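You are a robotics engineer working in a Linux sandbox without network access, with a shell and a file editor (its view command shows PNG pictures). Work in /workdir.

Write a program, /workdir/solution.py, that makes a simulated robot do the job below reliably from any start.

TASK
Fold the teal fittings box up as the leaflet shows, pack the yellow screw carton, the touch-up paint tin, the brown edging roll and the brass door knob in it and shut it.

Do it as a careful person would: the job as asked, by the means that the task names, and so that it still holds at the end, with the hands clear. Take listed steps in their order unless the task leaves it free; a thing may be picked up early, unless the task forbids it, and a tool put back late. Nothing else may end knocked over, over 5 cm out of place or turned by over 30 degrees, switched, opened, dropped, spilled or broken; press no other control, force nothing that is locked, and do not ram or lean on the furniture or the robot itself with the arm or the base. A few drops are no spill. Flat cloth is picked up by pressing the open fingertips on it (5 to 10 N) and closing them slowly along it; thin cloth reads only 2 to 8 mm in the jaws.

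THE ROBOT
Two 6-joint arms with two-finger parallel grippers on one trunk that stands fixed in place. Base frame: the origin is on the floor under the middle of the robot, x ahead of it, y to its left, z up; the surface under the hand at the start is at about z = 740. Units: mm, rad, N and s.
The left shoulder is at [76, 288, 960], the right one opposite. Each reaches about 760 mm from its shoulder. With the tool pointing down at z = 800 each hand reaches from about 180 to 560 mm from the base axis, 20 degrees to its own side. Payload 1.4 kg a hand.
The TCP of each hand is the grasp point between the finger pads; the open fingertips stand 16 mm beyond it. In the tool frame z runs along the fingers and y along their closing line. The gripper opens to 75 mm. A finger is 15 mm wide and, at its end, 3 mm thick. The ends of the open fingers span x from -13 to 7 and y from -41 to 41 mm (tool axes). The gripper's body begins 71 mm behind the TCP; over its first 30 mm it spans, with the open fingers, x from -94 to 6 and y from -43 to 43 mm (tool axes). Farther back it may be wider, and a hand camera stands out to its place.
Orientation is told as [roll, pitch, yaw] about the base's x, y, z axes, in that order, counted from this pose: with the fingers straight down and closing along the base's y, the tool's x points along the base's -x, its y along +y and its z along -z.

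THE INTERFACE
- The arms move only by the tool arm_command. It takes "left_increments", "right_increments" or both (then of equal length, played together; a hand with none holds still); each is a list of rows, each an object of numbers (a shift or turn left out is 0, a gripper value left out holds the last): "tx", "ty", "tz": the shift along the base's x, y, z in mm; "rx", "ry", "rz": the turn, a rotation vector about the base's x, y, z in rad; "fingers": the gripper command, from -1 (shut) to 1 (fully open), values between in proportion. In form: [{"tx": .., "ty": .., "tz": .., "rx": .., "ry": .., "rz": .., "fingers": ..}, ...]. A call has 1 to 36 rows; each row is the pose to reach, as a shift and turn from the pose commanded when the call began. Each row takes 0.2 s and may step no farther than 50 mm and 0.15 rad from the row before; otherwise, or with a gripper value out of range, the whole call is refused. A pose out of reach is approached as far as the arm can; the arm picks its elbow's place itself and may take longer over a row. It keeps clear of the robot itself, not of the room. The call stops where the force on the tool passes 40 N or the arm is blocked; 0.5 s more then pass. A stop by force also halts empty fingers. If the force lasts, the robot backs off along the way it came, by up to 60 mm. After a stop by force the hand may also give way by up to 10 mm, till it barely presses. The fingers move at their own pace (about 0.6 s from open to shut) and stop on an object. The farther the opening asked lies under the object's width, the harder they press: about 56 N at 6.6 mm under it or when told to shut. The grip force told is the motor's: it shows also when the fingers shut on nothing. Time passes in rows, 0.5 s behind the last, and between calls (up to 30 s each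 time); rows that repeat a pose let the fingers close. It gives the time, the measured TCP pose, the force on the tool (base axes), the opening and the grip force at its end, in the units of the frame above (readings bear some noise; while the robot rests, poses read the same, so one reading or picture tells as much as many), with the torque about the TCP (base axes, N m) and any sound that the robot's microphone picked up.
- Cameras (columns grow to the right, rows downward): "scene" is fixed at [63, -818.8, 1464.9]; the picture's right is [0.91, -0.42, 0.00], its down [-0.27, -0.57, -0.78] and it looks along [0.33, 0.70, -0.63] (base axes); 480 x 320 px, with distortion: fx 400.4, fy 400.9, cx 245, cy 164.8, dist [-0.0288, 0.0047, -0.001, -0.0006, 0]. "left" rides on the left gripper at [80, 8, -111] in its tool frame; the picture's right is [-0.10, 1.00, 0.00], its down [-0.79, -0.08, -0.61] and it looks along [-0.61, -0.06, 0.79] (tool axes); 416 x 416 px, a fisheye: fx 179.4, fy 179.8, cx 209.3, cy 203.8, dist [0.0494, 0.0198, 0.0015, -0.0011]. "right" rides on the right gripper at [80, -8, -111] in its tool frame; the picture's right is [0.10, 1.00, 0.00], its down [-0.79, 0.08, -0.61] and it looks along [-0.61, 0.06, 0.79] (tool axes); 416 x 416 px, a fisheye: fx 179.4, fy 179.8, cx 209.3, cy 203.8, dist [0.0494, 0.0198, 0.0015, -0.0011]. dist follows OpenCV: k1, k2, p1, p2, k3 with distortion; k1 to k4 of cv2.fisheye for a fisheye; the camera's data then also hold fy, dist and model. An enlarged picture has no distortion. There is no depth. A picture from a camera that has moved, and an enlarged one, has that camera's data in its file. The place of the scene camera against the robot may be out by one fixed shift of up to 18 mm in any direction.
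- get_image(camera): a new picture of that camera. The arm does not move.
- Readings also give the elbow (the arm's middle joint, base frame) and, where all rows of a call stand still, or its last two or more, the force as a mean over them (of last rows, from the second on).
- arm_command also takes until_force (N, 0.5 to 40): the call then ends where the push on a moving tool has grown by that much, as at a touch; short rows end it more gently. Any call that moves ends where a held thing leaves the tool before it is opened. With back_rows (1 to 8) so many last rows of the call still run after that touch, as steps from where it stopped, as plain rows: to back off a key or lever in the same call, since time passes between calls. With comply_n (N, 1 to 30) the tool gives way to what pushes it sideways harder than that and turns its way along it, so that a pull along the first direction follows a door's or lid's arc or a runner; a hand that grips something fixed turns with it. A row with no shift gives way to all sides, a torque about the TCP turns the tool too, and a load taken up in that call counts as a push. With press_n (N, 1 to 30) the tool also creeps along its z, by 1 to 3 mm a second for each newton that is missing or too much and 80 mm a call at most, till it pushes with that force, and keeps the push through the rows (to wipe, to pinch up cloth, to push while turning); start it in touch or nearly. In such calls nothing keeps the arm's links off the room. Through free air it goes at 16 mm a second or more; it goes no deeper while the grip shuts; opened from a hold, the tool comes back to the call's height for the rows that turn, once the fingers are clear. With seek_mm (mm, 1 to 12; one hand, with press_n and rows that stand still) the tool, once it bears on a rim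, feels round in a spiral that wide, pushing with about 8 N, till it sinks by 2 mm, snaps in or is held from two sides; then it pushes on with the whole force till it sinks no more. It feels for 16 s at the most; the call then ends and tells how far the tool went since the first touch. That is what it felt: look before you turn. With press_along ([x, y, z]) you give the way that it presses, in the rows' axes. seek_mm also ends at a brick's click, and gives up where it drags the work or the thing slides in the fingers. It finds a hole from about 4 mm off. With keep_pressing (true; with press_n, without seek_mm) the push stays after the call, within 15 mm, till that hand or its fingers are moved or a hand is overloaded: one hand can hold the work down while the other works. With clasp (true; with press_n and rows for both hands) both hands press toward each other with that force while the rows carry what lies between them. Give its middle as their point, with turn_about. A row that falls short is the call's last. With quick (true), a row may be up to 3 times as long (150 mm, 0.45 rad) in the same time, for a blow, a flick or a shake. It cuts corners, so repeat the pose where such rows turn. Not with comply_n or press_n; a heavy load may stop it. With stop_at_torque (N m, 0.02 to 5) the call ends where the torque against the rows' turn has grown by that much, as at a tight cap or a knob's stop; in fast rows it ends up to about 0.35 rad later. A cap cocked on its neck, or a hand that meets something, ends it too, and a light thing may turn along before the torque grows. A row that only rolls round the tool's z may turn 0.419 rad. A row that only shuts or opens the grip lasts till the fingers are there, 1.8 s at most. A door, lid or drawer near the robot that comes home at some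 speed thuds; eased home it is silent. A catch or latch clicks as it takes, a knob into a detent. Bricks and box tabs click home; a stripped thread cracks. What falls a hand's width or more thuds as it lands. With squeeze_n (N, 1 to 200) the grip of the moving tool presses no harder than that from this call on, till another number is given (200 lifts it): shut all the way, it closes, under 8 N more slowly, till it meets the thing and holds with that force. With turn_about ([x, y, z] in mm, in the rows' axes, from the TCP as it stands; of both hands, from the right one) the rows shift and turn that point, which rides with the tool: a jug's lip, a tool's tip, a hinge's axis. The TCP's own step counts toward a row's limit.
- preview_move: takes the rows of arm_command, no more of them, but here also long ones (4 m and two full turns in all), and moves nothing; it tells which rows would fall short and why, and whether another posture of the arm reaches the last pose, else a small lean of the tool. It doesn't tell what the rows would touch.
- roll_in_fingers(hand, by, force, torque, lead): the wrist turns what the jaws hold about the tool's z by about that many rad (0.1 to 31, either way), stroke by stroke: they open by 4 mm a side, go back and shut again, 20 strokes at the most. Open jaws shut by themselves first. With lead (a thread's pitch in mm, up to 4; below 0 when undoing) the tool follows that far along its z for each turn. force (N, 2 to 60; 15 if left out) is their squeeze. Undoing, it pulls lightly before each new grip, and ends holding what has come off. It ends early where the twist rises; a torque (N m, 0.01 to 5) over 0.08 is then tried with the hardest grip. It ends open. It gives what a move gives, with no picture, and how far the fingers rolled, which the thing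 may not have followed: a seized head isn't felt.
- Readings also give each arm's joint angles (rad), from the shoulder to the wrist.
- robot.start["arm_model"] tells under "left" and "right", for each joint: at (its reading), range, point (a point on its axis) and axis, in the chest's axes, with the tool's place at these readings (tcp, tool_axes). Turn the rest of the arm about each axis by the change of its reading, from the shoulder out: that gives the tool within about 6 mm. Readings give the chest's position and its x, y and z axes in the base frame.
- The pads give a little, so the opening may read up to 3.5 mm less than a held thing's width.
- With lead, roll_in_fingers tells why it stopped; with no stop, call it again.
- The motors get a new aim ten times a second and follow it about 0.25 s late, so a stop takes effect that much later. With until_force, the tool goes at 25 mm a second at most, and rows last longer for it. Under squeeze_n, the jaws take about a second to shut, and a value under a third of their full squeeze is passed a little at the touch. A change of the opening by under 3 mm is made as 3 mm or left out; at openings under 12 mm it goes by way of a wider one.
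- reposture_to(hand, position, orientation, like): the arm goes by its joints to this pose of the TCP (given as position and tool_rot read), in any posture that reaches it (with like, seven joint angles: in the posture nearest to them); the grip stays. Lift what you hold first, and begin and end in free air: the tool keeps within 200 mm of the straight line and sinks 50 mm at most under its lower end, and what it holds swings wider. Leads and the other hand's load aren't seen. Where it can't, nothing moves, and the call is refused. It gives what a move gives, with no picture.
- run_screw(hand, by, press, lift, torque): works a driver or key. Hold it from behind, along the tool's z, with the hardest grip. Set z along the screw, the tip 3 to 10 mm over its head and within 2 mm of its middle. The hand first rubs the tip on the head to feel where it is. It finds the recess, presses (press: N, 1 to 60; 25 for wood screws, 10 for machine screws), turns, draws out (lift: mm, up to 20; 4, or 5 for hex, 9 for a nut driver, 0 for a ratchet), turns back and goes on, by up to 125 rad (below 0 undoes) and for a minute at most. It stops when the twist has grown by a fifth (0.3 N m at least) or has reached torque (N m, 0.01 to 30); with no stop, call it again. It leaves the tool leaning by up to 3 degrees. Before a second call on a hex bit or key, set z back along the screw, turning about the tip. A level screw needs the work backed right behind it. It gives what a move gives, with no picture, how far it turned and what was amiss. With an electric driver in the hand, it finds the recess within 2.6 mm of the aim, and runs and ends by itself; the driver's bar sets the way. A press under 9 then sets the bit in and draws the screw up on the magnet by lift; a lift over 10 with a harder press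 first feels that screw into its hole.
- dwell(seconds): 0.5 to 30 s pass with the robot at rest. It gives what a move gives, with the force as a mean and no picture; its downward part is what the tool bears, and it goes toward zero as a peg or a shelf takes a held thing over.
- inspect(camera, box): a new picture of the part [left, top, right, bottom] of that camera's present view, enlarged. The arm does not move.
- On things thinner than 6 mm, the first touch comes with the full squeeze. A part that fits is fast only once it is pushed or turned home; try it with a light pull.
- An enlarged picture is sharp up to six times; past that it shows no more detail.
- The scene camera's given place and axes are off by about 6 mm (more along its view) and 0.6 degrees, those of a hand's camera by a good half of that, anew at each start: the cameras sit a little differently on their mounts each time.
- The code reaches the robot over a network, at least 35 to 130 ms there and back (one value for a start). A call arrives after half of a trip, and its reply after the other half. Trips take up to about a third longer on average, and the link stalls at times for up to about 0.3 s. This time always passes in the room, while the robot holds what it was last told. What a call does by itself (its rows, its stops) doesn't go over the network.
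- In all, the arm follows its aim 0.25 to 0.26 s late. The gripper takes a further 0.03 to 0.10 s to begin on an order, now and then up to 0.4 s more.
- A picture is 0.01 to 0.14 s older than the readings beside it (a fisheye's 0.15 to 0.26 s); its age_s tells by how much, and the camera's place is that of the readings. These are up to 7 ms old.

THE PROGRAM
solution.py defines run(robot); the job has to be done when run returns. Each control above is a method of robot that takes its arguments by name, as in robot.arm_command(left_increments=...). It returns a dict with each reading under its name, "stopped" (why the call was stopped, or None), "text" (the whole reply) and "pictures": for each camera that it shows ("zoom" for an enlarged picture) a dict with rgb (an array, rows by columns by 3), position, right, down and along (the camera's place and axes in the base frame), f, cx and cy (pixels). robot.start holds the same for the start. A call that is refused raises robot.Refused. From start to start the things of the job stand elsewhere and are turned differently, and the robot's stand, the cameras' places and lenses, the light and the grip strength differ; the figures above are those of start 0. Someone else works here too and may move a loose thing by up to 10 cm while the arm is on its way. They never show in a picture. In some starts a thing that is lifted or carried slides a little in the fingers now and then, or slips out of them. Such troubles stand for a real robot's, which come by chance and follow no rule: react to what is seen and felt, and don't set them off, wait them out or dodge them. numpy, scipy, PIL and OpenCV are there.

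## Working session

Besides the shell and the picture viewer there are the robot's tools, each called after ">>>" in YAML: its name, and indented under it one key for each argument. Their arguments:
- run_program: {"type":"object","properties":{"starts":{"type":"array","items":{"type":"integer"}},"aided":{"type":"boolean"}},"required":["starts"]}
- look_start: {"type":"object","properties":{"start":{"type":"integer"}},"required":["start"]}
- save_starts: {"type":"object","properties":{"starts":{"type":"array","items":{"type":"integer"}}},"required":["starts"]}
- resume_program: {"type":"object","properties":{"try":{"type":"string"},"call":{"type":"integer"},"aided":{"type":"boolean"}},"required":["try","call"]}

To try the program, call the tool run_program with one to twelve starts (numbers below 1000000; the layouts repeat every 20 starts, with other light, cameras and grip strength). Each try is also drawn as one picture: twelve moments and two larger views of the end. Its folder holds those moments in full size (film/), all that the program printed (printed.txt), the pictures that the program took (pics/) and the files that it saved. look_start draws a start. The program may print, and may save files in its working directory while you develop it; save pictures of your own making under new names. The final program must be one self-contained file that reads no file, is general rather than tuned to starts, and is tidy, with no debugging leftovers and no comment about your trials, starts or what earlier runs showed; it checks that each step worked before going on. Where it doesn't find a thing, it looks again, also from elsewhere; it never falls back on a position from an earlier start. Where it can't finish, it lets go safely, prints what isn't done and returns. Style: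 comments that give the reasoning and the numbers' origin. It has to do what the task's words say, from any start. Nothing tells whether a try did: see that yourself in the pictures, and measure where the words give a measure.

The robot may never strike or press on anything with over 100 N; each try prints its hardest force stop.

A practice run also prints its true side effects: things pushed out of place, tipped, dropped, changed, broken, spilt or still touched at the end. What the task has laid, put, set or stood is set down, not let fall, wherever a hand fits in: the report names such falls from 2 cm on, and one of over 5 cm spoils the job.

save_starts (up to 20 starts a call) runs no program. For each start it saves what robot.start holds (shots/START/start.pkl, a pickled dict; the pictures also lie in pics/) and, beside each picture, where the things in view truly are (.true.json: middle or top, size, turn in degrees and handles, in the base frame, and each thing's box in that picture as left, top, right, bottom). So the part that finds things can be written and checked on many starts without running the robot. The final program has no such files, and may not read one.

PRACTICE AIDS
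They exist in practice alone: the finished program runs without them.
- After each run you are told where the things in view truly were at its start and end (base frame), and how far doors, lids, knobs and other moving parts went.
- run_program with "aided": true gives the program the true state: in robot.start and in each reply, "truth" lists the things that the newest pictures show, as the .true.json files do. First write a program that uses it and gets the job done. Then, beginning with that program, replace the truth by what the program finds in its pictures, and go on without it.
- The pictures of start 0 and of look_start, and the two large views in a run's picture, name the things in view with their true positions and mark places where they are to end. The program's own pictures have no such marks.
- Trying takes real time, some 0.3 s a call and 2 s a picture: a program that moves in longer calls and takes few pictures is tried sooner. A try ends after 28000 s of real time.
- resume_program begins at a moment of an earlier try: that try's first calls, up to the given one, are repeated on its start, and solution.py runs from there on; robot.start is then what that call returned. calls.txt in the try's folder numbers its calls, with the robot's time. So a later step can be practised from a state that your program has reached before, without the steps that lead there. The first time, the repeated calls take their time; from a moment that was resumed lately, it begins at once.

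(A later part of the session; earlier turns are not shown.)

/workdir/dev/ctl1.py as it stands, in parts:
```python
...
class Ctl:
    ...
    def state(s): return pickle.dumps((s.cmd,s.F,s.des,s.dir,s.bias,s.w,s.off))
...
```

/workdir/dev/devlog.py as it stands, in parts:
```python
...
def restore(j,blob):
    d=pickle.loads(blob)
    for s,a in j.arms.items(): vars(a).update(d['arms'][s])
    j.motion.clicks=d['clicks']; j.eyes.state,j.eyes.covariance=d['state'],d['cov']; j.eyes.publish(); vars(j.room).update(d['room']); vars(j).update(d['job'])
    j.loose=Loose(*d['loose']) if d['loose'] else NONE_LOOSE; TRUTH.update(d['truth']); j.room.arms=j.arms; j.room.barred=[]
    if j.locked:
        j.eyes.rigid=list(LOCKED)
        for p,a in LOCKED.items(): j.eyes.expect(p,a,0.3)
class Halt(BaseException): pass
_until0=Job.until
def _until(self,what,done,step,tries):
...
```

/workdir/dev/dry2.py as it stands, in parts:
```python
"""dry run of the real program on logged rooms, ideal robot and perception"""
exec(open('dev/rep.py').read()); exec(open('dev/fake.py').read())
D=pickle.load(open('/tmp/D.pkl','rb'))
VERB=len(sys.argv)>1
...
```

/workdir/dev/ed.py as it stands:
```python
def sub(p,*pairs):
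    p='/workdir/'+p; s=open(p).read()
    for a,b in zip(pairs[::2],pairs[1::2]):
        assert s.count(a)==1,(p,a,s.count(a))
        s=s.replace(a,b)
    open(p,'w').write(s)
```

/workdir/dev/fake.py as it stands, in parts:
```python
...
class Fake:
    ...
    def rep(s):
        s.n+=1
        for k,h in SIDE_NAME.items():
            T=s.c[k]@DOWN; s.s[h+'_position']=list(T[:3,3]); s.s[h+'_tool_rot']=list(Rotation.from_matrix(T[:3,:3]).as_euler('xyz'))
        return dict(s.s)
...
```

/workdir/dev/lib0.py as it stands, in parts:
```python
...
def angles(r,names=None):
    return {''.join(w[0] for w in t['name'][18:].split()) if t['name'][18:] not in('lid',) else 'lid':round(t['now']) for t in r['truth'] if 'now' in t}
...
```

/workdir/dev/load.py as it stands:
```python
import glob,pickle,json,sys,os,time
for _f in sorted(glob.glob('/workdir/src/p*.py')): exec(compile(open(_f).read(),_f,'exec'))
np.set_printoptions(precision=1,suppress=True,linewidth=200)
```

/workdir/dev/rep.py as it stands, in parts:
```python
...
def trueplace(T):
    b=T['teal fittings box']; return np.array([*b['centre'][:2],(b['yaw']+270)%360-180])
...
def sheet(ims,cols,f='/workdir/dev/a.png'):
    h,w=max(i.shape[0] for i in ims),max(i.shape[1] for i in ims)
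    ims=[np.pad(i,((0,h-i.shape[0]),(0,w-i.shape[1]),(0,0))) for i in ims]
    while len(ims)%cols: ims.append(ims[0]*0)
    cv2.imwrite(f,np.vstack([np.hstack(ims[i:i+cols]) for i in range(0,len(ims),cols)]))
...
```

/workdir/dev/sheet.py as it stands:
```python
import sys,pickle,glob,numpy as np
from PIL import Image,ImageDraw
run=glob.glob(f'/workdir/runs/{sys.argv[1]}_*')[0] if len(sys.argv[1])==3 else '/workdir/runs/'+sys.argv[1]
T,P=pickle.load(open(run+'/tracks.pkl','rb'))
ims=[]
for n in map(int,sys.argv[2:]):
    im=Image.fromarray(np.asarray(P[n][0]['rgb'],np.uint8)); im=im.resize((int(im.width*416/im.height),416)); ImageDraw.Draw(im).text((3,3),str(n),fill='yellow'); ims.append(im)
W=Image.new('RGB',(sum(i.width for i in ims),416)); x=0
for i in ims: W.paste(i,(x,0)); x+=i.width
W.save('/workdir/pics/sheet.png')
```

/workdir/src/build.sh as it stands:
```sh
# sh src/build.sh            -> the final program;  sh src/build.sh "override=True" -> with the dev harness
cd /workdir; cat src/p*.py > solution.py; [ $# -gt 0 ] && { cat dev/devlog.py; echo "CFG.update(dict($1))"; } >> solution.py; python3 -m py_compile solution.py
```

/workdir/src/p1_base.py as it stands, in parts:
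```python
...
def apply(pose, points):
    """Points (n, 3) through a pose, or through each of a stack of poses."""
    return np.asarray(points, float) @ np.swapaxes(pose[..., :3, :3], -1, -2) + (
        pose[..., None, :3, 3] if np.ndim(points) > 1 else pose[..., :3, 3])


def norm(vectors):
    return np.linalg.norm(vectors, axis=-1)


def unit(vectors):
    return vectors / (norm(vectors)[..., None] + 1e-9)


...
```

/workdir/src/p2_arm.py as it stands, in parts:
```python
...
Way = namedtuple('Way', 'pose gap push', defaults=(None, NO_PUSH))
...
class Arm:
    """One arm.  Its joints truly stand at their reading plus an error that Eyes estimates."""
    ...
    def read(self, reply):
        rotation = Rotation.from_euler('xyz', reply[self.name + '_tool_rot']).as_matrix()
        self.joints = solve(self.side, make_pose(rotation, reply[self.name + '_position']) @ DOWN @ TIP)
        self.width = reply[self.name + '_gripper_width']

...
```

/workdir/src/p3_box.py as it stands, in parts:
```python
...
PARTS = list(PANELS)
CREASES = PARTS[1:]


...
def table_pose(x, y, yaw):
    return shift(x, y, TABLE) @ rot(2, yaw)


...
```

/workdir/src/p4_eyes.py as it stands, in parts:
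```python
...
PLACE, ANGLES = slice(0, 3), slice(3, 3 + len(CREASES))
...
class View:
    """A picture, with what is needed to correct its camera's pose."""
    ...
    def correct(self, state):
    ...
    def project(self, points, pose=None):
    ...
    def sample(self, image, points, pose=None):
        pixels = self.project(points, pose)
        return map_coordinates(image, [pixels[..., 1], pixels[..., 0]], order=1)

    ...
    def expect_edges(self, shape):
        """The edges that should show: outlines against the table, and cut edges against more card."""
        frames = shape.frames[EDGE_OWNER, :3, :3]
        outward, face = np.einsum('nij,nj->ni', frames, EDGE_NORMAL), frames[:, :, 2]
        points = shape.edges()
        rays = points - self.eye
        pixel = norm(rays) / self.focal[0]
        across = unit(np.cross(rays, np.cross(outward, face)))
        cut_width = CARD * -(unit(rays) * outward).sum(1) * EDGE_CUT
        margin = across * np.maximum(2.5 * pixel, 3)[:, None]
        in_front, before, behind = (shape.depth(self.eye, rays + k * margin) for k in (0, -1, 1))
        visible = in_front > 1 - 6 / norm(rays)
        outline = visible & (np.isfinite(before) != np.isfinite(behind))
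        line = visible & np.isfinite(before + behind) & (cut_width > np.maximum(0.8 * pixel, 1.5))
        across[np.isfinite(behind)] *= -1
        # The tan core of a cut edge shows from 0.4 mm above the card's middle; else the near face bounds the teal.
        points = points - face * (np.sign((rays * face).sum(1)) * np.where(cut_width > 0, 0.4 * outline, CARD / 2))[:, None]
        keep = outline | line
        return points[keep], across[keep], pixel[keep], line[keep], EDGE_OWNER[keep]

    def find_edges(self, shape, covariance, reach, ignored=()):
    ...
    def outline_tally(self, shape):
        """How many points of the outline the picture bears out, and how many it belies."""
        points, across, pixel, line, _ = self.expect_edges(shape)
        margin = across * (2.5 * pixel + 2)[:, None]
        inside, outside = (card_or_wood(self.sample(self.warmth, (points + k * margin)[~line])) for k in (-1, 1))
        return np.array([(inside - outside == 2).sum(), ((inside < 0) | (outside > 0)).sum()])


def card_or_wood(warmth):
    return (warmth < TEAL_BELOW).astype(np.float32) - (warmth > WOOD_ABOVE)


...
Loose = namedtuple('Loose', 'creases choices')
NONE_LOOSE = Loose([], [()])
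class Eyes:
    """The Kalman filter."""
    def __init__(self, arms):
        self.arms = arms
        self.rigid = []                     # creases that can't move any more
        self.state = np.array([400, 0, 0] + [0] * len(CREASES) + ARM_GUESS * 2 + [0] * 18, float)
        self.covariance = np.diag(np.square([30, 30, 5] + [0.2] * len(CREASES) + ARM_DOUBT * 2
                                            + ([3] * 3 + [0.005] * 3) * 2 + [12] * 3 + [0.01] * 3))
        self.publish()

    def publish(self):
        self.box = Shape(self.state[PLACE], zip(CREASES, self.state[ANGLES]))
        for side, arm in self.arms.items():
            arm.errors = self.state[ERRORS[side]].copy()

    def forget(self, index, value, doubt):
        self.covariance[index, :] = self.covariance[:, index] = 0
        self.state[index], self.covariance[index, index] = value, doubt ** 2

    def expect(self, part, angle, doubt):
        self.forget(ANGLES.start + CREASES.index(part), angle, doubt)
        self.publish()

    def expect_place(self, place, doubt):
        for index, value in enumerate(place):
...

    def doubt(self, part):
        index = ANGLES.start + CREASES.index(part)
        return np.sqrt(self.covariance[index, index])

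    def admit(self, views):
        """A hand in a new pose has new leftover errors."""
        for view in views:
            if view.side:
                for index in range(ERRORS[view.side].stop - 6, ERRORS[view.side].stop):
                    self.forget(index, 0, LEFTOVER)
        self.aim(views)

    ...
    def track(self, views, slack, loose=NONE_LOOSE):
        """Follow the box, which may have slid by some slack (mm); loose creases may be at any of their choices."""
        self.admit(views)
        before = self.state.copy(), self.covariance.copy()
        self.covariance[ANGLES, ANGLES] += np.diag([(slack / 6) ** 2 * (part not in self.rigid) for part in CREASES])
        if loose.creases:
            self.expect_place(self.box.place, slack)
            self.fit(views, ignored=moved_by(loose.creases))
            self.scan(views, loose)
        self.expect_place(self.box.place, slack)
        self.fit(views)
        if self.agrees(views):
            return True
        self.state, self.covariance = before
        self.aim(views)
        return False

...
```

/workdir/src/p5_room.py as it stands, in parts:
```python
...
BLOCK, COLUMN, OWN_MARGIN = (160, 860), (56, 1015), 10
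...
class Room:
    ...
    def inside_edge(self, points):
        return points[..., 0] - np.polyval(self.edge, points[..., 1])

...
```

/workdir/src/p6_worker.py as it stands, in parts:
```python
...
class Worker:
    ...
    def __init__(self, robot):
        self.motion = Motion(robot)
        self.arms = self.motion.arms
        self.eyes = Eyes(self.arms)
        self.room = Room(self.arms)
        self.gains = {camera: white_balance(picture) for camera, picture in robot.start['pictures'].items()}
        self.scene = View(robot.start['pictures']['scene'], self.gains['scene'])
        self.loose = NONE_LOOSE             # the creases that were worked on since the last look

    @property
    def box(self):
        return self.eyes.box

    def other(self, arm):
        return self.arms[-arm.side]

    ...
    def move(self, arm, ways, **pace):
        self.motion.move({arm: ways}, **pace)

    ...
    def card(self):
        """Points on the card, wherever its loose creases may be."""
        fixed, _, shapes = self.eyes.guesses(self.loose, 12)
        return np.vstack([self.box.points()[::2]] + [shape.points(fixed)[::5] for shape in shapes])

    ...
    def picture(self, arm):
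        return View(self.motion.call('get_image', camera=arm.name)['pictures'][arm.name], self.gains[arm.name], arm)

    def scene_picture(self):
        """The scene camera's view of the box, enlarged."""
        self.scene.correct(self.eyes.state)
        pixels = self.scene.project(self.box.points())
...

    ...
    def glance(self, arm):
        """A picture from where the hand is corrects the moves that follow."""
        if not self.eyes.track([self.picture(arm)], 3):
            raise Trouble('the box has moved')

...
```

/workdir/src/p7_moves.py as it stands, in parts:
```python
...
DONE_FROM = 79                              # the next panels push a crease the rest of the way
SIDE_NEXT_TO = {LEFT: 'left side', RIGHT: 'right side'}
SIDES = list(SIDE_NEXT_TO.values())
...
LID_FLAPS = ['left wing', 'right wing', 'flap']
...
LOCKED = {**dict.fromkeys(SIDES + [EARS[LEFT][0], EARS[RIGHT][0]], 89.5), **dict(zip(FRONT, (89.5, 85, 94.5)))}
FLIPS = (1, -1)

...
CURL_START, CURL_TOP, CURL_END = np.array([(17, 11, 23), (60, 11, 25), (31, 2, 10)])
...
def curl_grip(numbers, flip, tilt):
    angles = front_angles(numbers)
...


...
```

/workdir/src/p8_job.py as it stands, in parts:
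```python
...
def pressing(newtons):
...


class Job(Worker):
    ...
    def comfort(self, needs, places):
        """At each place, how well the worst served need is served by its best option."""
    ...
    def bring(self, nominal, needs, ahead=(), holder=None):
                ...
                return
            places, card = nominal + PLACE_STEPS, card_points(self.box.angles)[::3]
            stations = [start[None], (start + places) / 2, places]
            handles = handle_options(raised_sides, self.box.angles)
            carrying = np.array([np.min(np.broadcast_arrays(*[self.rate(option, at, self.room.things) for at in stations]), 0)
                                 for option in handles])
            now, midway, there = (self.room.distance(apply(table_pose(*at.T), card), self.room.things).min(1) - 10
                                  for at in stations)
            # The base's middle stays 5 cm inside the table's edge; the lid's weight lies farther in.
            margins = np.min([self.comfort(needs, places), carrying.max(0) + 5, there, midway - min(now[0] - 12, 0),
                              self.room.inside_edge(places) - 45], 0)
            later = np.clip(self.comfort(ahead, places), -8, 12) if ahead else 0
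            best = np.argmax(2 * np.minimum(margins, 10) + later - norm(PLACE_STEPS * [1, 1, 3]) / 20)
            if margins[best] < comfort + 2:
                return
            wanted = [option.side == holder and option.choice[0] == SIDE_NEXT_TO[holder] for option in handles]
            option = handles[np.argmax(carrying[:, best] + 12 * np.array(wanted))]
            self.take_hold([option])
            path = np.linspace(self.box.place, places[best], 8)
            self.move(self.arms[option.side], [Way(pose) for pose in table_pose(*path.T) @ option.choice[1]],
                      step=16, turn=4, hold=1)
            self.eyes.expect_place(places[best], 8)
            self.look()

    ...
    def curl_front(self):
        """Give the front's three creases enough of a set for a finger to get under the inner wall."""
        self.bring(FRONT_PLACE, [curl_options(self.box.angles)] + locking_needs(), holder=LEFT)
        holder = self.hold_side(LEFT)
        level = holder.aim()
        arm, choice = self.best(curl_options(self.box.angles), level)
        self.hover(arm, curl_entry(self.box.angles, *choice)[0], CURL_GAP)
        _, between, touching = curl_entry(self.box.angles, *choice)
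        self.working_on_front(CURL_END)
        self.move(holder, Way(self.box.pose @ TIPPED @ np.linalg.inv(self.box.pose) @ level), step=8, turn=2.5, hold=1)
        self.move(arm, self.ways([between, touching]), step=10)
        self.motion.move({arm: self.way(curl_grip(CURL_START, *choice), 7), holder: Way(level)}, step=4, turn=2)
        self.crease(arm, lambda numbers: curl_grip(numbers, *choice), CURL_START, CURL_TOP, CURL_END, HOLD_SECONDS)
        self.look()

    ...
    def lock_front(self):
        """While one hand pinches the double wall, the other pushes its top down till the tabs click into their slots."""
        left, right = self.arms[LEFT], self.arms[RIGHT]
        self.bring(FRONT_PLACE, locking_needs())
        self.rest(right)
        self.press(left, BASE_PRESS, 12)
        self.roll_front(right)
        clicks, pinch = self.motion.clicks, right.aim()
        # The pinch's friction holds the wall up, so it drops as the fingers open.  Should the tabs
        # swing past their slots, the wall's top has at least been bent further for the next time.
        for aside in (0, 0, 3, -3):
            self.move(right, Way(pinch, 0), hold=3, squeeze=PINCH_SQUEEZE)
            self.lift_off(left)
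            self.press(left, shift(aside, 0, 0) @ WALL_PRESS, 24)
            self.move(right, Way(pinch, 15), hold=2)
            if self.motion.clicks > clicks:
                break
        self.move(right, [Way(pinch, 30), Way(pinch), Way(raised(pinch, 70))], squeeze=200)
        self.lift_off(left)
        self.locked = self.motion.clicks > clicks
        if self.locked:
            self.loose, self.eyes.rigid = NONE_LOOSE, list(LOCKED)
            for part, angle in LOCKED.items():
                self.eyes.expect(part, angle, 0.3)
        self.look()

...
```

```bash
cd /workdir; python3 - <<'EOF'
exec(open('dev/rep.py').read())
D=pickle.load(open('/tmp/D.pkl','rb'))
for k,(V,E) in D.items(): print(k,(E.box.place-trueplace(V[-1].truth)).round(1),end='; ')
sub=None
exec(open('dev/ed.py').read())
sub('src/p8_job.py',"""            self.move(self.arms[option.side], [Way(pose) for pose in table_pose(*path.T) @ option.choice[1]],
                      step=16, turn=4, hold=1)""","""            # Without a slight push the arm's errors would lift the box off the table.
            self.move(self.arms[option.side], [Way(pose, None, pressing(2)) for pose in table_pose(*path.T) @ option.choice[1]],
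                      step=16, turn=4, hold=1)""")
sub('src/p8_job.py',"""            # The base's middle stays 5 cm inside the table's edge; the lid's weight lies farther in.
            margins = np.min([self.comfort(needs, places), carrying.max(0) + 5, there, midway - min(now[0] - 12, 0),
                              self.room.inside_edge(places) - 45], 0)""","""            walls = apply(table_pose(*places.T), card[card[:, 2] >= min(40, card[:, 2].max())])
            # The base's middle stays 5 cm inside the table's edge; the lid's weight lies farther in.
            # The walls only just pass under the robot's block.
            margins = np.min([self.comfort(needs, places), carrying.max(0) + 5, there, midway - min(now[0] - 12, 0),
                              self.room.inside_edge(places) - 45, (walls[..., 0].min(1) - BLOCK[0] + 10) / 2], 0)""")
EOF
(timeout 500 python3 dev/dry2.py 0 2 3 7 8 2>&1 | grep -v '^     \|warn\|^{' | cut -c1-260) > /tmp/a.txt & (timeout 500 python3 dev/dry2.py 12 14 15 16 17 2>&1 | grep -v '^     \|warn\|^{' | cut -c1-260) >/tmp/b.txt ; wait; echo; cat /tmp/a.txt /tmp/b.txt
```

```text
039_start0 [9.3 1.1 0.5]; 039_start12 [ 3.8 -3.7  0.3]; 039_start14 [-3.  -8.4 -1.6]; 039_start15 [-2.5 -2.8 -1. ]; 039_start16 [-2.7  0.  -0. ]; 039_start17 [-2.4 -0.2  0.2]; 039_start2 [-7.9  1.6  1. ]; 039_start3 [ 1.  -9.4 -1.3]; 039_start7 [-3.3 -1.1  0.5]; 039_start8 [-4.9  5.7  0.4]; 
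start0 calls 332 pics 165 t 684 cpu 62 left side up[380, 30, 0] left front e[415, 0, 13] right front [400, 60, -13] locking the [460, 30, 38] left wing in[290, -120, 45] right wing i[275, 0, 38] packing the [385, -10, 45]
   low [(10, 'aising the back wall', (1, -30))]
start2 calls 338 pics 169 t 713 cpu 77 right side u[380, 60, 8] right front [400, 90, -6] locking the [445, 60, 38] left wing in[290, -120, 45] right wing i[305, -120, 52] right wing i[260, -60, 15] flap in[290, -120, 45] raising the [385, -10, 45]
   low [(8, 'he left front ear in', (-1, np.float64(100.0), 30)), (10, 'cking the front wall', (1, 30)), (11, 'ng the right wing in', (-1, 15)), (11, 'ng the right wing in', (-1, 15)), (8, 'ng the right wing in', (-1, 38, 16)), (6, 'ng the right wing in', (-1,
start3 calls 304 pics 150 t 625 cpu 45 right front [415, 0, -13] locking the [460, 30, 38] left wing in[305, -90, 45] packing the [385, -10, 45]
   low []
start7 calls 325 pics 164 t 669 cpu 63 left front e[415, 0, 13] right front [400, 60, -6] locking the [460, 60, 30] left wing in[290, -120, 45] right wing i[260, -90, 15] flap in[290, -120, 45] raising the [385, -10, 45]
   low [(6, 'ing the left side up', (1, 32, 16)), (8, 'ng the right wing in', (-1, 38, 16)), (6, 'ng the right wing in', (-1, 38, 16))]
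start8 calls 310 pics 154 t 645 cpu 50 left front e[415, 0, 20] right front [385, 90, -6] locking the [460, 30, 38] left wing in[290, -120, 45] raising the [385, -10, 45]
   low []
start12 calls 317 pics 153 t 663 cpu 56 left side up[380, 0, 0] locking the [460, 30, 38] left wing in[350, -120, 45] shutting the[385, -10, 45]
   low [(11, 'the left back ear in', (1, np.float64(90.0), np.float64(0.0))), (11, 'he right back ear in', (-1, np.float64(90.0), np.float64(0.0))), (11, 'ng the right wing in', (-1, 22)), (11, 'ng the right wing in', (-1, 22)), (4, 'ng the right wing in', (-1
start14 calls 311 pics 152 t 640 cpu 47 right front [385, 30, -13] locking the [460, 30, 38] left wing in[335, -120, 45] shutting the[385, -10, 45]
   low [(11, 'e right front ear in', (1, np.float64(110.0), 15)), (8, 'ng the right wing in', (-1, 38, 0)), (6, 'acking the paint tin', array([[ -0. ,   1. ,   0. , -27. ],
start15 calls 304 pics 150 t 629 cpu 46 left side up[380, 0, 0] locking the [460, 30, 38] left wing in[290, -120, 45] raising the [385, -10, 45]
   low [(11, 'ng the right side up', (-1, 25, 0)), (11, 'the left back ear in', (1, np.float64(90.0), np.float64(0.0))), (11, 'he right back ear in', (-1, np.float64(90.0), np.float64(0.0))), (11, 'ng the right wing in', (-1, 32, -16))]
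start16 calls 308 pics 154 t 630 cpu 48 left front e[400, 30, 20] right front [400, 120, -6] locking the [460, 30, 38] left wing in[290, -120, 45] raising the [385, -10, 45]
   low [(8, 'ng the right side up', (-1, 44, 0))]
start17 calls 316 pics 153 t 652 cpu 50 left side up[380, 0, 0] locking the [460, 30, 38] left wing in[290, -90, 45] packing the [385, -10, 45]
   low [(-11, ' the door knob aside', (-1, 0)), (11, 'the left back ear in', (1, np.float64(90.0), np.float64(0.0))), (11, 'he right back ear in', (-1, np.float64(90.0), np.float64(0.0))), (10, 'ng the right wing in', (-1, 32, -16)), (5, 'aising the back wall'
```

```bash
cd /workdir; python3 - <<'EOF'
exec(open('dev/ed.py').read())
sub('src/p8_job.py',"curl_grip(CURL_START, *choice), 7)","curl_grip(CURL_START, *choice), 12)")
EOF
sh src/build.sh "override=False,troubles=6,verbose=True"
```

```text
(no output)
```

>>> run_program:
  starts: [6]
  aided: true

```text
start 6: the program ran to its end; ended at 707 s after 361 calls; force stops 0; side effects: none; picture: runs/060_start6/film.png
truly, at the start (base frame, mm): teal fittings box middle [393.0, -29.0, 741.0], turned -88.0 degrees; yellow screw carton middle [205.0, 227.0, 752.0], turned 84.0 degrees; teal fittings box inside top [394.0, -29.0, 743.0], turned -88.0 degrees; touch-up paint tin middle [502.0, 207.0, 755.0], turned 122.0 degrees; brown edging roll middle [331.0, -241.0, 751.0], turned 62.0 degrees; brass door knob middle [564.0, -254.0, 753.0], turned -107.0 degrees; teal fittings box left front ear middle [286.0, 88.0, 741.0], turned to -0.0 degrees (shut 90.0, open 0.0); teal fittings box right front ear middle [294.0, -153.0, 741.0], turned to -0.0 degrees (shut 90.0, open 0.0); teal fittings box right side middle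 [397.0, -150.0, 741.0], turned to 0.0 degrees (shut 90.0, open 0.0); teal fittings box left side middle [389.0, 92.0, 741.0], turned to 0.0 degrees (shut 90.0, open 0.0); teal fittings box front wall middle [292.0, -32.0, 741.0], turned to -0.0 degrees (shut 90.0, open 0.0); teal fittings box wall top middle [264.0, -33.0, 741.0], turned to -0.0 degrees (shut 90.0, open 0.0); teal fittings box right back ear middle [497.0, -146.0, 741.0], turned to 0.0 degrees (shut 90.0, open 0.0); teal fittings box inner wall middle [238.0, -34.0, 741.0], turned to 0.0 degrees (shut 90.0, open 0.0); teal fittings box left back ear middle [489.0, 95.0, 741.0], turned to 0.0 degrees (shut 90.0, open 0.0); teal fittings box back wall middle [493.0, -26.0, 741.0], turned to -0.0 degrees (shut 90.0, open 0.0)
truly, at the end (base frame, mm): teal fittings box middle [462.0, 30.0, 742.0], turned -52.0 degrees; yellow screw carton middle [351.0, 401.0, 752.0], turned 110.0 degrees; teal fittings box inside top [463.0, 31.0, 743.0], turned -52.0 degrees; touch-up paint tin middle [506.0, 398.0, 755.0], turned 135.0 degrees; brown edging roll middle [343.0, -402.0, 751.0], turned 42.0 degrees; brass door knob middle [517.0, -400.0, 753.0], turned -120.0 degrees; teal fittings box left back ear middle [477.0, 132.0, 768.0], turned to 86.3 degrees (shut 90.0, open 0.0); teal fittings box left side middle [401.0, 108.0, 766.0], turned to 85.1 degrees (shut 90.0, open 0.0); teal fittings box back wall middle [541.0, 92.0, 742.0], turned to -0.2 degrees (shut 90.0, open 0.0); teal fittings box right back ear middle [565.0, 19.0, 768.0], turned to 86.1 degrees (shut 90.0, open 0.0); teal fittings box left front ear middle [360.0, 38.0, 768.0], turned to 85.8 degrees (shut 90.0, open 0.0); teal fittings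 box right side middle [523.0, -48.0, 766.0], turned to 83.7 degrees (shut 90.0, open 0.0); teal fittings box front wall middle [383.0, -31.0, 749.0], turned to 19.2 degrees (shut 90.0, open 0.0); teal fittings box right front ear middle [445.0, -72.0, 769.0], turned to 85.6 degrees (shut 90.0, open 0.0); teal fittings box wall top middle [363.0, -47.0, 759.0], turned to 10.6 degrees (shut 90.0, open 0.0); teal fittings box lid middle [617.0, 150.0, 741.0], turned to 0.1 degrees (shut 90.0, open 0.0)
truly, parts that move: teal fittings box left front ear turns from 90 (shut) to 0 (open) degrees: -0 at the start, -13.2 to 144.7 on the way, 85.8 at the end; teal fittings box right front ear turns from 90 (shut) to 0 (open) degrees: -0 at the start, -14.4 to 144.4 on the way, 85.6 at the end; teal fittings box right side turns from 90 (shut) to 0 (open) degrees: 0 at the start, 0 to 143 on the way, 83.7 at the end; teal fittings box left side turns from 90 (shut) to 0 (open) degrees: 0 at the start, 0 to 142.4 on the way, 85.1 at the end; teal fittings box front wall turns from 90 (shut) to 0 (open) degrees: -0 at the start, -0 to 41.8 on the way, 19.2 at the end; teal fittings box wall top turns from 90 (shut) to 0 (open) degrees: -0 at the start, -0 to 23.8 on the way, 10.6 at the end; teal fittings box right back ear turns from 90 (shut) to 0 (open) degrees: 0 at the start, -14.6 to 146 on the way, 86.1 at the end; teal fittings box inner wall turns from 90 (shut) to 0 (open) degrees: 0 at the start, 0 to 30.1 on the way, 14.6 at the end
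137 see glance<hover<fold OK 211,0 at 395,-33,3 by 3,-4,1 err 5,-2,1 lw -6/0.1*
148 see look<raise_panel<stepped OK 511,14 at 391,-32,3 by -4,1,-0 err 1,3,0 ls 86/84.7 lw -8/0.1*
151 see glance<hover<prise OK 110,5 at 391,-33,3 by -0,-1,0 err 1,2,0 rw -7/1.0*
160 see look<raise_panel<stepped OK 436,12 at 391,-35,3 by -0,-2,0 err 1,2,0 rs 8/7.3 rw -5/1.0*
237 see glance<hover<fold_ear NO 53,10 at 414,26,-6 by -1,-1,0 err -1,1,1
237 TROUBLE folding the right front ear in the box has moved
folding the right front ear in: the box has moved
256 see glance<hover<fold_ear NO 55,11 at 414,25,-7 by -1,-0,-0 err -1,1,0
256 TROUBLE folding the right front ear in the box has moved
folding the right front ear in: the box has moved
322 see glance<hover<press NO 86,13 at 464,25,40 by 2,-9,1 err 2,-5,2
322 TROUBLE locking the front wall the box has moved
locking the front wall: the box has moved
335 see glance<hover<press NO 82,22 at 465,24,40 by 4,-8,2 err 3,-6,2
335 TROUBLE locking the front wall the box has moved
locking the front wall: the box has moved
348 see glance<hover<press NO 76,23 at 465,24,40 by 3,-8,2 err 3,-6,2
348 TROUBLE locking the front wall the box has moved
locking the front wall: the box has moved
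361 see glance<hover<press NO 78,19 at 465,25,40 by 3,-7,2 err 3,-5,2
361 TROUBLE locking the front wall the box has moved
halted
calls 361 real 1232 sim 707.2 {'repos': '2,2', 'arm_c': '224,894', 'get_i': '106,138', 'inspe': '22,18', 'dwell': '7,136'} truth fw19.2 wt10.6 iw14.6 bw-0.2 lid0.1 flap0.0 ls85.1 lfe85.8 lbe86.3 lw1.1 rs83.7 rfe85.6 rbe86.1 rw0.8
```

```bash
cd /workdir; cat > dev/tv.py <<'EOF'
"""replay logged tracks: python3 dev/tv.py RUN n n ... -> pics/sheet.png (red belied, green borne out, grey neither)"""
import sys,glob
exec(open('/workdir/dev/rep.py').read())
def load(run): return pickle.load(open(glob.glob(f'/workdir/runs/{run}_*/tracks.pkl')[0],'rb'))
def replay(rec,P,slack=None):
    arms={s:Arm(s) for s in(1,-1)}; E=Eyes(arms); E.state=rec['state'].copy(); E.covariance=rec['cov'].copy(); E.publish()
    if abs(rec['truth']['inner wall']-90)<12 and rec['truth']['wall top']>80: E.rigid=list(LOCKED)
    V=[]
    for n in rec['views']:
        p,g,a,_=P[n]; arm=None
        if a: arm=Arm(a[0]); arm.joints,arm.sense=a[1],a[2]
        V.append(View(p,g,arm))
    got={}
    ag=E.agrees
    def spy(views):
        got['box']=E.box; got['tally']=sum(v.outline_tally(E.box) for v in views); got['state']=E.state.copy(); return ag(views)
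    E.agrees=spy
    got['ok']=E.track(V,rec['slack'] if slack is None else slack,Loose(*rec['loose']) if rec['loose'] else NONE_LOOSE)
    for v in V: v.correct(got['state'])
    return E,V,got
def paint(v,shape,scale=1.5):
    im=cv2.resize(np.clip(v.rgb[...,::-1]*1.2,0,255).astype(np.uint8),None,fx=scale,fy=scale,interpolation=cv2.INTER_CUBIC)
    points,across,pixel,line,_=v.expect_edges(shape); margin=across*(2.5*pixel+2)[:,None]
    i,o=(card_or_wood(v.sample(v.warmth,points+k*margin)) for k in(-1,1))
    for p,l,a,b in zip(v.project(points),line,i,o):
        c=(255,0,255) if l else (0,255,0) if a-b==2 else (0,0,255) if a<0 or b>0 else (160,160,160)
        if abs(p).max()<3000: cv2.circle(im,tuple(int(x) for x in (p+.5)*scale),1+(c==(0,0,255)),c,-1)
    return im
if __name__=='__main__' and len(sys.argv)>2 and 'tv.py' in sys.argv[0]:
    T,P=load(sys.argv[1]); ims=[]
    for n in map(int,sys.argv[2:]):
        rec=[t for t in T if t['n']==n][-1]; E,V,g=replay(rec,P)
        print(n,g['ok'],g['tally'],(g['box'].place-rec['tplace']).round(),{p[:14]:(round(g['box'].angles[p]),rec['truth'][p]) for p in CREASES if abs(g['box'].angles[p]-rec['truth'][p])>3})
        ims+=[paint(v,g['box'],620/max(v.rgb.shape)) for v in V]
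    sheet(ims,min(3,len(ims)),'/workdir/pics/sheet.png')
EOF
python3 dev/tv.py 060 237 322 137
```

```text
237 False [53 10] [-1.  1.  1.] {'wall top': (-4, -0.0)}
322 False [86 13] [ 2. -5.  2.] {'front wall': (14, 19.2), 'inner wall': (25, 14.6), 'back wall': (3, -0.2), 'flap': (-5, 0.0), 'left wing': (-2, 1.3), 'right back ear': (83, 86.1), 'right wing': (-3, 0.8)}
137 True [211   0] [ 5. -2.  1.] {'flap': (-5, 0.0), 'left wing': (-6, 0.1), 'right wing': (-4, 0.0)}
```

View /workdir/pics/sheet.png

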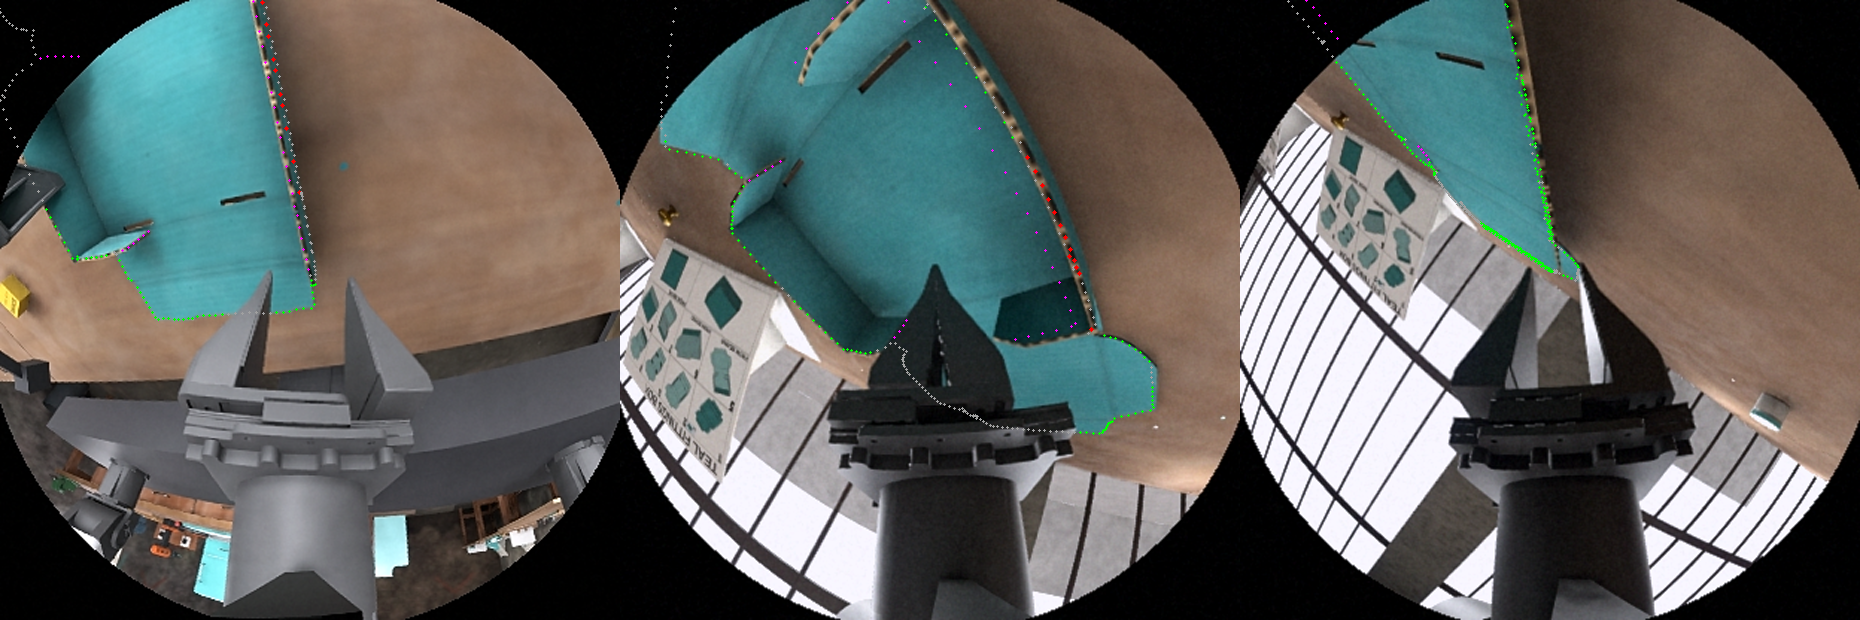

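```bash
cd /workdir; cat > dev/reg.py <<'EOF'
"""replay all single-view tracks of some runs with the present code"""
import sys
exec(open('/workdir/dev/tv.py').read().split("if __name__")[0])
out=[]
for run in sys.argv[2:]:
    T,P=load(run)
    for rec in T:
        if len(rec['views'])!=1 and sys.argv[1]=='g': continue
        if len(rec['views'])==1 and sys.argv[1]=='l': continue
        E,V,g=replay(rec,P); by=g['box'].place-rec['state'][:3]
        out.append((run,rec['n'],g['ok'],*g['tally'],norm(by[:2]),rec['who'][:22]))
r=np.array([o[4]/max(o[3],1) for o in out]); b=np.array([o[5] for o in out])
print(len(out),'ratio pct',np.percentile(r,[50,90,97]).round(3),'by',np.percentile(b,[50,90,97]).round(1),'least',sorted(o[3] for o in out)[:4])
print([(o[0],o[1],int(o[3]),int(o[4]),round(o[5])) for o in out if not o[2] or o[4]>0.07*o[3] or (o[5]>6 and sys.argv[1]=='g')])
EOF
python3 dev/reg.py g 050 059 060 &
python3 dev/reg.py l 059 060; wait
python3 - <<'EOF'
exec(open('dev/ed.py').read())
sub('src/p4_eyes.py',"""        across[np.isfinite(behind)] *= -1
""","""        across[np.isfinite(behind)] *= -1
        # A cut edge is tan like the table, so an outline just beside one, as on a wall seen edge-on, is no use.
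        apart = (unit(rays[visible & (cut_width > 0)]) - unit(rays[outline, None])) * norm(rays[outline])[:, None, None]
        aside = abs(np.einsum('nmk,nk->nm', apart, across[outline]))
        outline[outline] = ~((aside > 1.5) & (aside < 14) & (norm(apart) < np.hypot(aside, 4))).any(1)
""")
sub('src/p6_worker.py','''        """A picture from where the hand is corrects the moves that follow."""
        if not self.eyes.track([self.picture(arm)], 3):
''','''        """A picture from where the hand is corrects the moves that follow; in doubt the other cameras are asked too."""
        views = [self.picture(arm)]
        if not (self.eyes.track(views, 3) or self.eyes.track(views + [self.picture(self.other(arm)), self.scene_picture()], 3)):
''')
EOF
python3 dev/reg.py g 050 059 060 &
python3 dev/reg.py l 059 060; wait
```

```text
91 ratio pct [0.  0.1 0.3] by [1.7 4.7 8.7] least [np.int64(12), np.int64(53), np.int64(55), np.int64(55)]
[('050', 808, 67, 94, 2), ('059', 264, 64, 5, 1), ('059', 466, 12, 72, 9), ('059', 517, 167, 16, 2), ('060', 237, 53, 10, 1), ('060', 256, 55, 11, 1), ('060', 275, 55, 6, 5), ('060', 322, 86, 13, 9), ('060', 335, 82, 22, 9), ('060', 348, 76, 23, 9), ('060', 361, 78, 19, 8)]
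60 ratio pct [0.  0.1 0.1] by [ 2.7  6.2 12.9] least [np.int64(286), np.int64(366), np.int64(387), np.int64(395)]
[('059', 294, 465, 34, 3), ('059', 331, 366, 43, 4), ('059', 463, 414, 38, 33), ('060', 295, 419, 31, 5)]
91 ratio pct [0.  0.  0.1] by [1.4 2.9 4.4] least [np.int64(2), np.int64(12), np.int64(47), np.int64(49)]
[('050', 808, 2, 91, 4), ('059', 466, 12, 63, 9), ('060', 322, 81, 6, 1)]
60 ratio pct [0.  0.  0.1] by [ 2.7  6.1 13.1] least [np.int64(224), np.int64(327), np.int64(332), np.int64(337)]
[('059', 463, 337, 24, 33)]
```

```bash
cd /workdir; python3 - <<'EOF'
exec(open('dev/ed.py').read())
sub('src/p4_eyes.py',"""        self.rigid = []                     # creases that can't move any more
""","""        self.rigid = set(LID_FLAPS)         # creases that nothing is going to move
""")
sub('src/p4_eyes.py',"""        self.forget(ANGLES.start + CREASES.index(part), angle, doubt)
        self.publish()
""","""        self.forget(ANGLES.start + CREASES.index(part), angle, doubt)
        self.rigid.discard(part)
        self.publish()
""")
sub('src/p4_eyes.py',"""    def doubt(self, part):
        index = ANGLES.start + CREASES.index(part)
        return np.sqrt(self.covariance[index, index])

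""","")
sub('src/p4_eyes.py',"""        self.admit(views)
        before = self.state.copy(), self.covariance.copy()""","""        self.admit(views)
        before = self.state.copy(), self.covariance.copy()""")
sub('src/p8_job.py',"""            self.loose, self.eyes.rigid = NONE_LOOSE, list(LOCKED)
            for part, angle in LOCKED.items():
                self.eyes.expect(part, angle, 0.3)
""","""            self.loose = NONE_LOOSE
            for part, angle in LOCKED.items():
                self.eyes.expect(part, angle, 0.3)
            self.eyes.rigid.update(LOCKED)
""")
s=open('src/p7_moves.py').read()
a=s.index("SIDE_NEXT_TO = {"); b=s.index("FLIPS = (1, -1)")
blk=s[a:b]; s=s[:a]+s[b:]; open('src/p7_moves.py','w').write(s)
sub('src/p3_box.py',"CREASES = PARTS[1:]\n","CREASES = PARTS[1:]\n"+blk)
sub('dev/devlog.py',"""        j.eyes.rigid=list(LOCKED)
        for p,a in LOCKED.items(): j.eyes.expect(p,a,0.3)""","""        for p,a in LOCKED.items(): j.eyes.expect(p,a,0.3)
        j.eyes.rigid.update(LOCKED)
    j.eyes.rigid-={p for p in LID_FLAPS if j.box.angles[p]>4}""")
sub('dev/tv.py',"E.rigid=list(LOCKED)","E.rigid.update(LOCKED)\n    E.rigid-={p for p in LID_FLAPS if abs(E.box.angles[p])>2}")
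EOF
grep -n "\.doubt(" src/*.py
cat > dev/odd.py <<'EOF'
import sys,glob,re,numpy as np
f=glob.glob(f'/workdir/runs/{sys.argv[1]}*/full.txt' if len(sys.argv[1])==3 else f'/workdir/runs/{sys.argv[1]}/full.txt')[0]
seq=[]
for l in open(f):
    m=re.match(r'(\d+) (\S+) ([lr]) (\S+) lag (\S+) F (\S+) w(\S+)(.*)',l)
    if m:
        lag,F=(np.array(x.split(','),float) for x in m.group(5,6))
        pressing=re.match('prise|press|roll_front|lock_front',m[2]) or F[2]>10 and abs(F[:2]).max()<8
        if np.linalg.norm(lag)>8.5 or (np.linalg.norm(F)>14 and not pressing): print(l.strip()[:120])
    m=re.match(r'(\d+) see look<(\w+)\S* (\w+) (\S+) at \S+ by (\S+) err \S+(.*)',l)
    if m: seq.append(f"{m[1]}:{m[6].strip().replace(' ','') or m[2]}"+(f'[by {m[5]}]' if abs(np.array(m[5].split(','),float)).max()>7 else ''))
    m=re.match(r'(\d+) pinpoint \S+<(\w+) \S+ off (\S+) (\S+)',l)
    if m: seq.append(f'{m[2]}({m[3]};{m[4]})')
print(' '.join(seq))
EOF
python3 dev/odd.py 060; python3 dev/odd.py 059
```

```text
142 crease<fold<raise_panel l -0,75,16 lag 1,-4,9 F -1,8,6 w2.3 ls140.7
193 crease<fold<raise_panel r 0,-75,16 lag 2,3,12 F -4,-6,6 w2.5 rs140.5
310 curl_front<form_front<stepped r -145,-20,39 lag -9,0,-9 F -3,0,1 w9.9 fw12.0 wt8.2 iw7.8
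55:survey pick(1,-1;0.91) park(8,2;0.92) pick(-1,3;0.93) park(1,0;0.91) pick(-4,-1;0.45) park(4,-3;0.45) pick(-3,-3;0.74) park(-3,0;0.73) 110:ls6/7.0 123:ls15/16.3 135:ls47/45.7 148:ls86/84.7lw-8/0.1* 160:rs8/7.3rw-5/1.0* 173:rs18/16.6 186:rs46/45.7 199:rs86/85.0 214:lfe86/86.1 225:lbe85/86.6 235:bring 284:rfe85/85.9 295:rbe86/86.2 305:bring 318:fw15/19.2wt8/10.6iw25/14.6
220 crease<fold<raise_panel r 0,-75,16 lag 4,2,8 F -0,-4,8 w2.6 rs141.4
323 curl_front<form_front<stepped r -144,-20,39 lag -6,2,-6 F 0,1,2 w7.0 fw9.4 wt10.6 iw15.7
345 roll_front<lock_front<form_front r -65,-66,30 lag 7,-1,-18 F 5,0,2 w40.0 fw87.5 wt87.4 iw55.2
353 press<lock_front<form_front l -71,68,54 lag -1,8,-6 F 0,0,26 w0.0 fw89.9 wt71.8 iw108.4
354 lock_front<form_front<stepped l -71,68,54 lag -0,7,-8 F -0,2,24 w0.0 fw90.1 wt88.6 iw90.6
355 lock_front<form_front<stepped l -71,68,54 lag -0,7,-8 F 0,2,25 w0.0 fw90.2 wt89.2 iw89.9
420 fold<raise_panel<stepped r 204,125,38 lag -5,-1,-8 F 9,5,-2 w25.9
460 bring<raise_panel<stepped r 18,-49,27 lag 17,-17,5 F -3,-2,1 w1.9
484 crease<fold<raise_panel r 221,-89,31 lag 8,2,6 F 8,-3,-0 w1.8 rw93.4
636 tuck_flap<shut<stepped r -59,-50,76 lag -7,-1,-5 F -6,0,1 w0.0 lid69.6
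637 tuck_flap<shut<stepped r -63,-50,62 lag -7,0,-5 F 1,0,1 w0.0 lid80.3
55:survey pick(1,0;0.86) park(2,3;0.88) pick(29,-10;0.91) pick(30,-10;0.19) pick(2,-1;0.79) park(-3,12;0.90) pick(-1,-1;0.81) park(-3,1;0.80) 142:ls8/7.7 153:ls16/16.6 165:ls52/46.3 179:ls86/85.4 190:rs8/7.4 201:rs18/16.2 213:rs51/46.0 226:rs87/85.6 241:lfe85/85.8 252:lbe87/86.7 262:bring 273:rfe86/86.4 284:rbe87/87.1 294:bring 331:fw23/19.8wt16/8.6iw29/15.2* 359:lock_front 368:bring 382:lw8/9.1 395:lw22/22.8 407:lw49/46.2 416:bring 431:lw89/86.4 443:rw11/10.1 455:rw23/21.5 463:bring[by 32,8,0] 489:rw49/46.3 502:rw88/87.2 515:flap7/7.1 526:flap19/20.8 538:flap52/46.1* 550:flap85/86.9 559:bring 570:bw25/0.0lid10/0.1 pick(-1,-2;0.86) pack(4,-6;0.81) pick(0,-2;0.91) pack(5,-5;0.62) pick(0,-5;0.41) pack(3,2;0.87) pick(2,-1;0.79) pack(4,5;0.72) 647:bw90/89.4lid89/91.3lbe83/89.5*
```

```bash
cd /workdir
python3 dev/reg.py g 060; sh src/build.sh "override=False,troubles=6,verbose=True"
```

```text
24 ratio pct [0.  0.  0.1] by [1.  2.2 3. ] least [np.int64(49), np.int64(50), np.int64(51), np.int64(71)]
[('060', 322, 81, 6, 1)]
```

>>> run_program:
  starts: [2]
  aided: true

```text
start 2: the program ran to its end; ended at 377 s after 259 calls; force stops 0; side effects: none; picture: runs/061_start2/film.png
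truly, at the start (base frame, mm): teal fittings box middle [326.0, 55.0, 741.0], turned -76.0 degrees; yellow screw carton middle [374.0, 353.0, 752.0], turned 126.0 degrees; teal fittings box inside top [328.0, 55.0, 743.0], turned -76.0 degrees; touch-up paint tin middle [319.0, 249.0, 755.0], turned 159.0 degrees; brown edging roll middle [223.0, -197.0, 751.0], turned -22.0 degrees; brass door knob middle [489.0, -233.0, 753.0], turned -134.0 degrees; teal fittings box right side middle [356.0, -62.0, 741.0], turned to 0.0 degrees (shut 90.0, open 0.0); teal fittings box right front ear middle [257.0, -87.0, 741.0], turned to -0.0 degrees (shut 90.0, open 0.0); teal fittings box right back ear middle [453.0, -37.0, 741.0], turned to 0.0 degrees (shut 90.0, open 0.0); teal fittings box front wall middle [228.0, 30.0, 741.0], turned to -0.0 degrees (shut 90.0, open 0.0); teal fittings box left side middle [296.0, 172.0, 741.0], turned to 0.0 degrees (shut 90.0, open 0.0); teal fittings box left back ear middle [393.0, 196.0, 741.0], turned to 0.0 degrees (shut 90.0, open 0.0); teal fittings box wall top middle [202.0, 23.0, 741.0], turned to -0.0 degrees (shut 90.0, open 0.0); teal fittings box inner wall middle [176.0, 16.0, 741.0], turned to 0.0 degrees (shut 90.0, open 0.0); teal fittings box back wall middle [424.0, 79.0, 741.0], turned to -0.0 degrees (shut 90.0, open 0.0); teal fittings box left front ear middle [197.0, 146.0, 741.0], turned to -0.0 degrees (shut 90.0, open 0.0)
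truly, at the end (base frame, mm): teal fittings box middle [324.0, 71.0, 742.0], turned -79.0 degrees; yellow screw carton middle [369.0, 394.0, 752.0], turned -162.0 degrees; teal fittings box inside top [326.0, 71.0, 743.0], turned -79.0 degrees; touch-up paint tin middle [493.0, 395.0, 755.0], turned 172.0 degrees; brown edging roll middle [348.0, -402.0, 751.0], turned -42.0 degrees; brass door knob middle [483.0, -404.0, 753.0], turned -148.0 degrees; teal fittings box left back ear middle [398.0, 209.0, 742.0], turned to 0.3 degrees (shut 90.0, open 0.0); teal fittings box left side middle [300.0, 189.0, 742.0], turned to 0.2 degrees (shut 90.0, open 0.0); teal fittings box left lid wing middle [497.0, 219.0, 742.0], turned to 0.0 degrees (shut 90.0, open 0.0); teal fittings box left front ear middle [200.0, 169.0, 742.0], turned to 0.2 degrees (shut 90.0, open 0.0); fittings box leaflet middle [650.0, -311.0, 873.0], turned -89.0 degrees; teal fittings box back wall middle [423.0, 91.0, 742.0], turned to -0.0 degrees (shut 90.0, open 0.0); teal fittings box right front ear middle [247.0, -66.0, 748.0], turned to 0.2 degrees (shut 90.0, open 0.0); teal fittings box lid middle [516.0, 110.0, 741.0], turned to 0.0 degrees (shut 90.0, open 0.0); teal fittings box right side middle [348.0, -46.0, 748.0], turned to 15.1 degrees (shut 90.0, open 0.0); teal fittings box front wall middle [225.0, 51.0, 742.0], turned to 0.2 degrees (shut 90.0, open 0.0)
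truly, parts that move: teal fittings box right side turns from 90 (shut) to 0 (open) degrees: 0 at the start, 0 to 36 on the way, 15.1 at the end; teal fittings box right front ear turns from 90 (shut) to 0 (open) degrees: -0 at the start, -0 to 0.3 on the way, 0.2 at the end; teal fittings box right back ear turns from 90 (shut) to 0 (open) degrees: 0 at the start, 0 to 0.1 on the way, 0.1 at the end; teal fittings box front wall turns from 90 (shut) to 0 (open) degrees: -0 at the start, -0 to 0.2 on the way, 0.2 at the end; teal fittings box left side turns from 90 (shut) to 0 (open) degrees: 0 at the start, 0 to 0.2 on the way, 0.2 at the end; teal fittings box left back ear turns from 90 (shut) to 0 (open) degrees: 0 at the start, 0 to 0.3 on the way, 0.3 at the end; teal fittings box wall top turns from 90 (shut) to 0 (open) degrees: -0 at the start, -0 to -0 on the way, -0 at the end; teal fittings box inner wall turns from 90 (shut) to 0 (open) degrees: 0 at the start, 0 to 0 on the way, -0 at the end
Not done: folding the right side up, folding the left side up, folding the left front ear in, folding the left back ear in, folding the right front ear in, folding the right back ear in, locking the front wall, folding the left wing in, folding the right wing in, folding the flap in, raising the back wall, packing the screw carton, packing the paint tin, packing the edging roll, packing the door knob, shutting the lid
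calls 259 real 772 sim 377.2 {'repos': '2,1', 'arm_c': '167,619', 'get_i': '74,106', 'inspe': '16,13'} truth fw0.2 wt-0.0 iw-0.0 bw-0.0 lid0.0 flap0.0 ls0.2 lfe0.2 lbe0.3 lw0.0 rs15.1 rfe0.2 rbe0.1 rw0.0
```

```bash
cd /workdir; python3 dev/odd.py 061
```

```text
98 park<stepped r 38,-483,18 lag -7,4,-7 F -3,3,1 w30.0
111 prise<raise_panel<stepped l -0,-106,13 lag -3,10,-7 F -0,-1,18 w29.3 rs0.1
174 prise<raise_panel<stepped l -0,-107,13 lag -4,11,-7 F -1,0,18 w30.0 rs0.1
186 prise<raise_panel<stepped l -0,-107,13 lag -3,9,-6 F -1,-2,18 w38.4 rs0.1
253 prise<raise_panel<stepped l -0,-102,16 lag -3,-10,-3 F -0,-5,13 w43.7 rs36.0
55:survey pick(2,-1;0.90) park(-1,0;0.86) pick(1,0;0.94) park(-1,0;0.94) pick(0,0;0.53) park(6,-1;0.52) pick(-2,-1;0.71) park(-2,0;0.71) 115:rs-0/0.1 125:rs-0/0.1 136:rs-1/0.1 146:rs-1/0.1 156:rs-0/0.1 168:rs-0/0.2 178:rs-1/0.2 190:rs-1/0.2 201:rs-1/0.2 211:rs-1/0.2 222:rs-1/0.3 234:rs3/4.0 244:rs9/9.3 257:rs15/15.1
```

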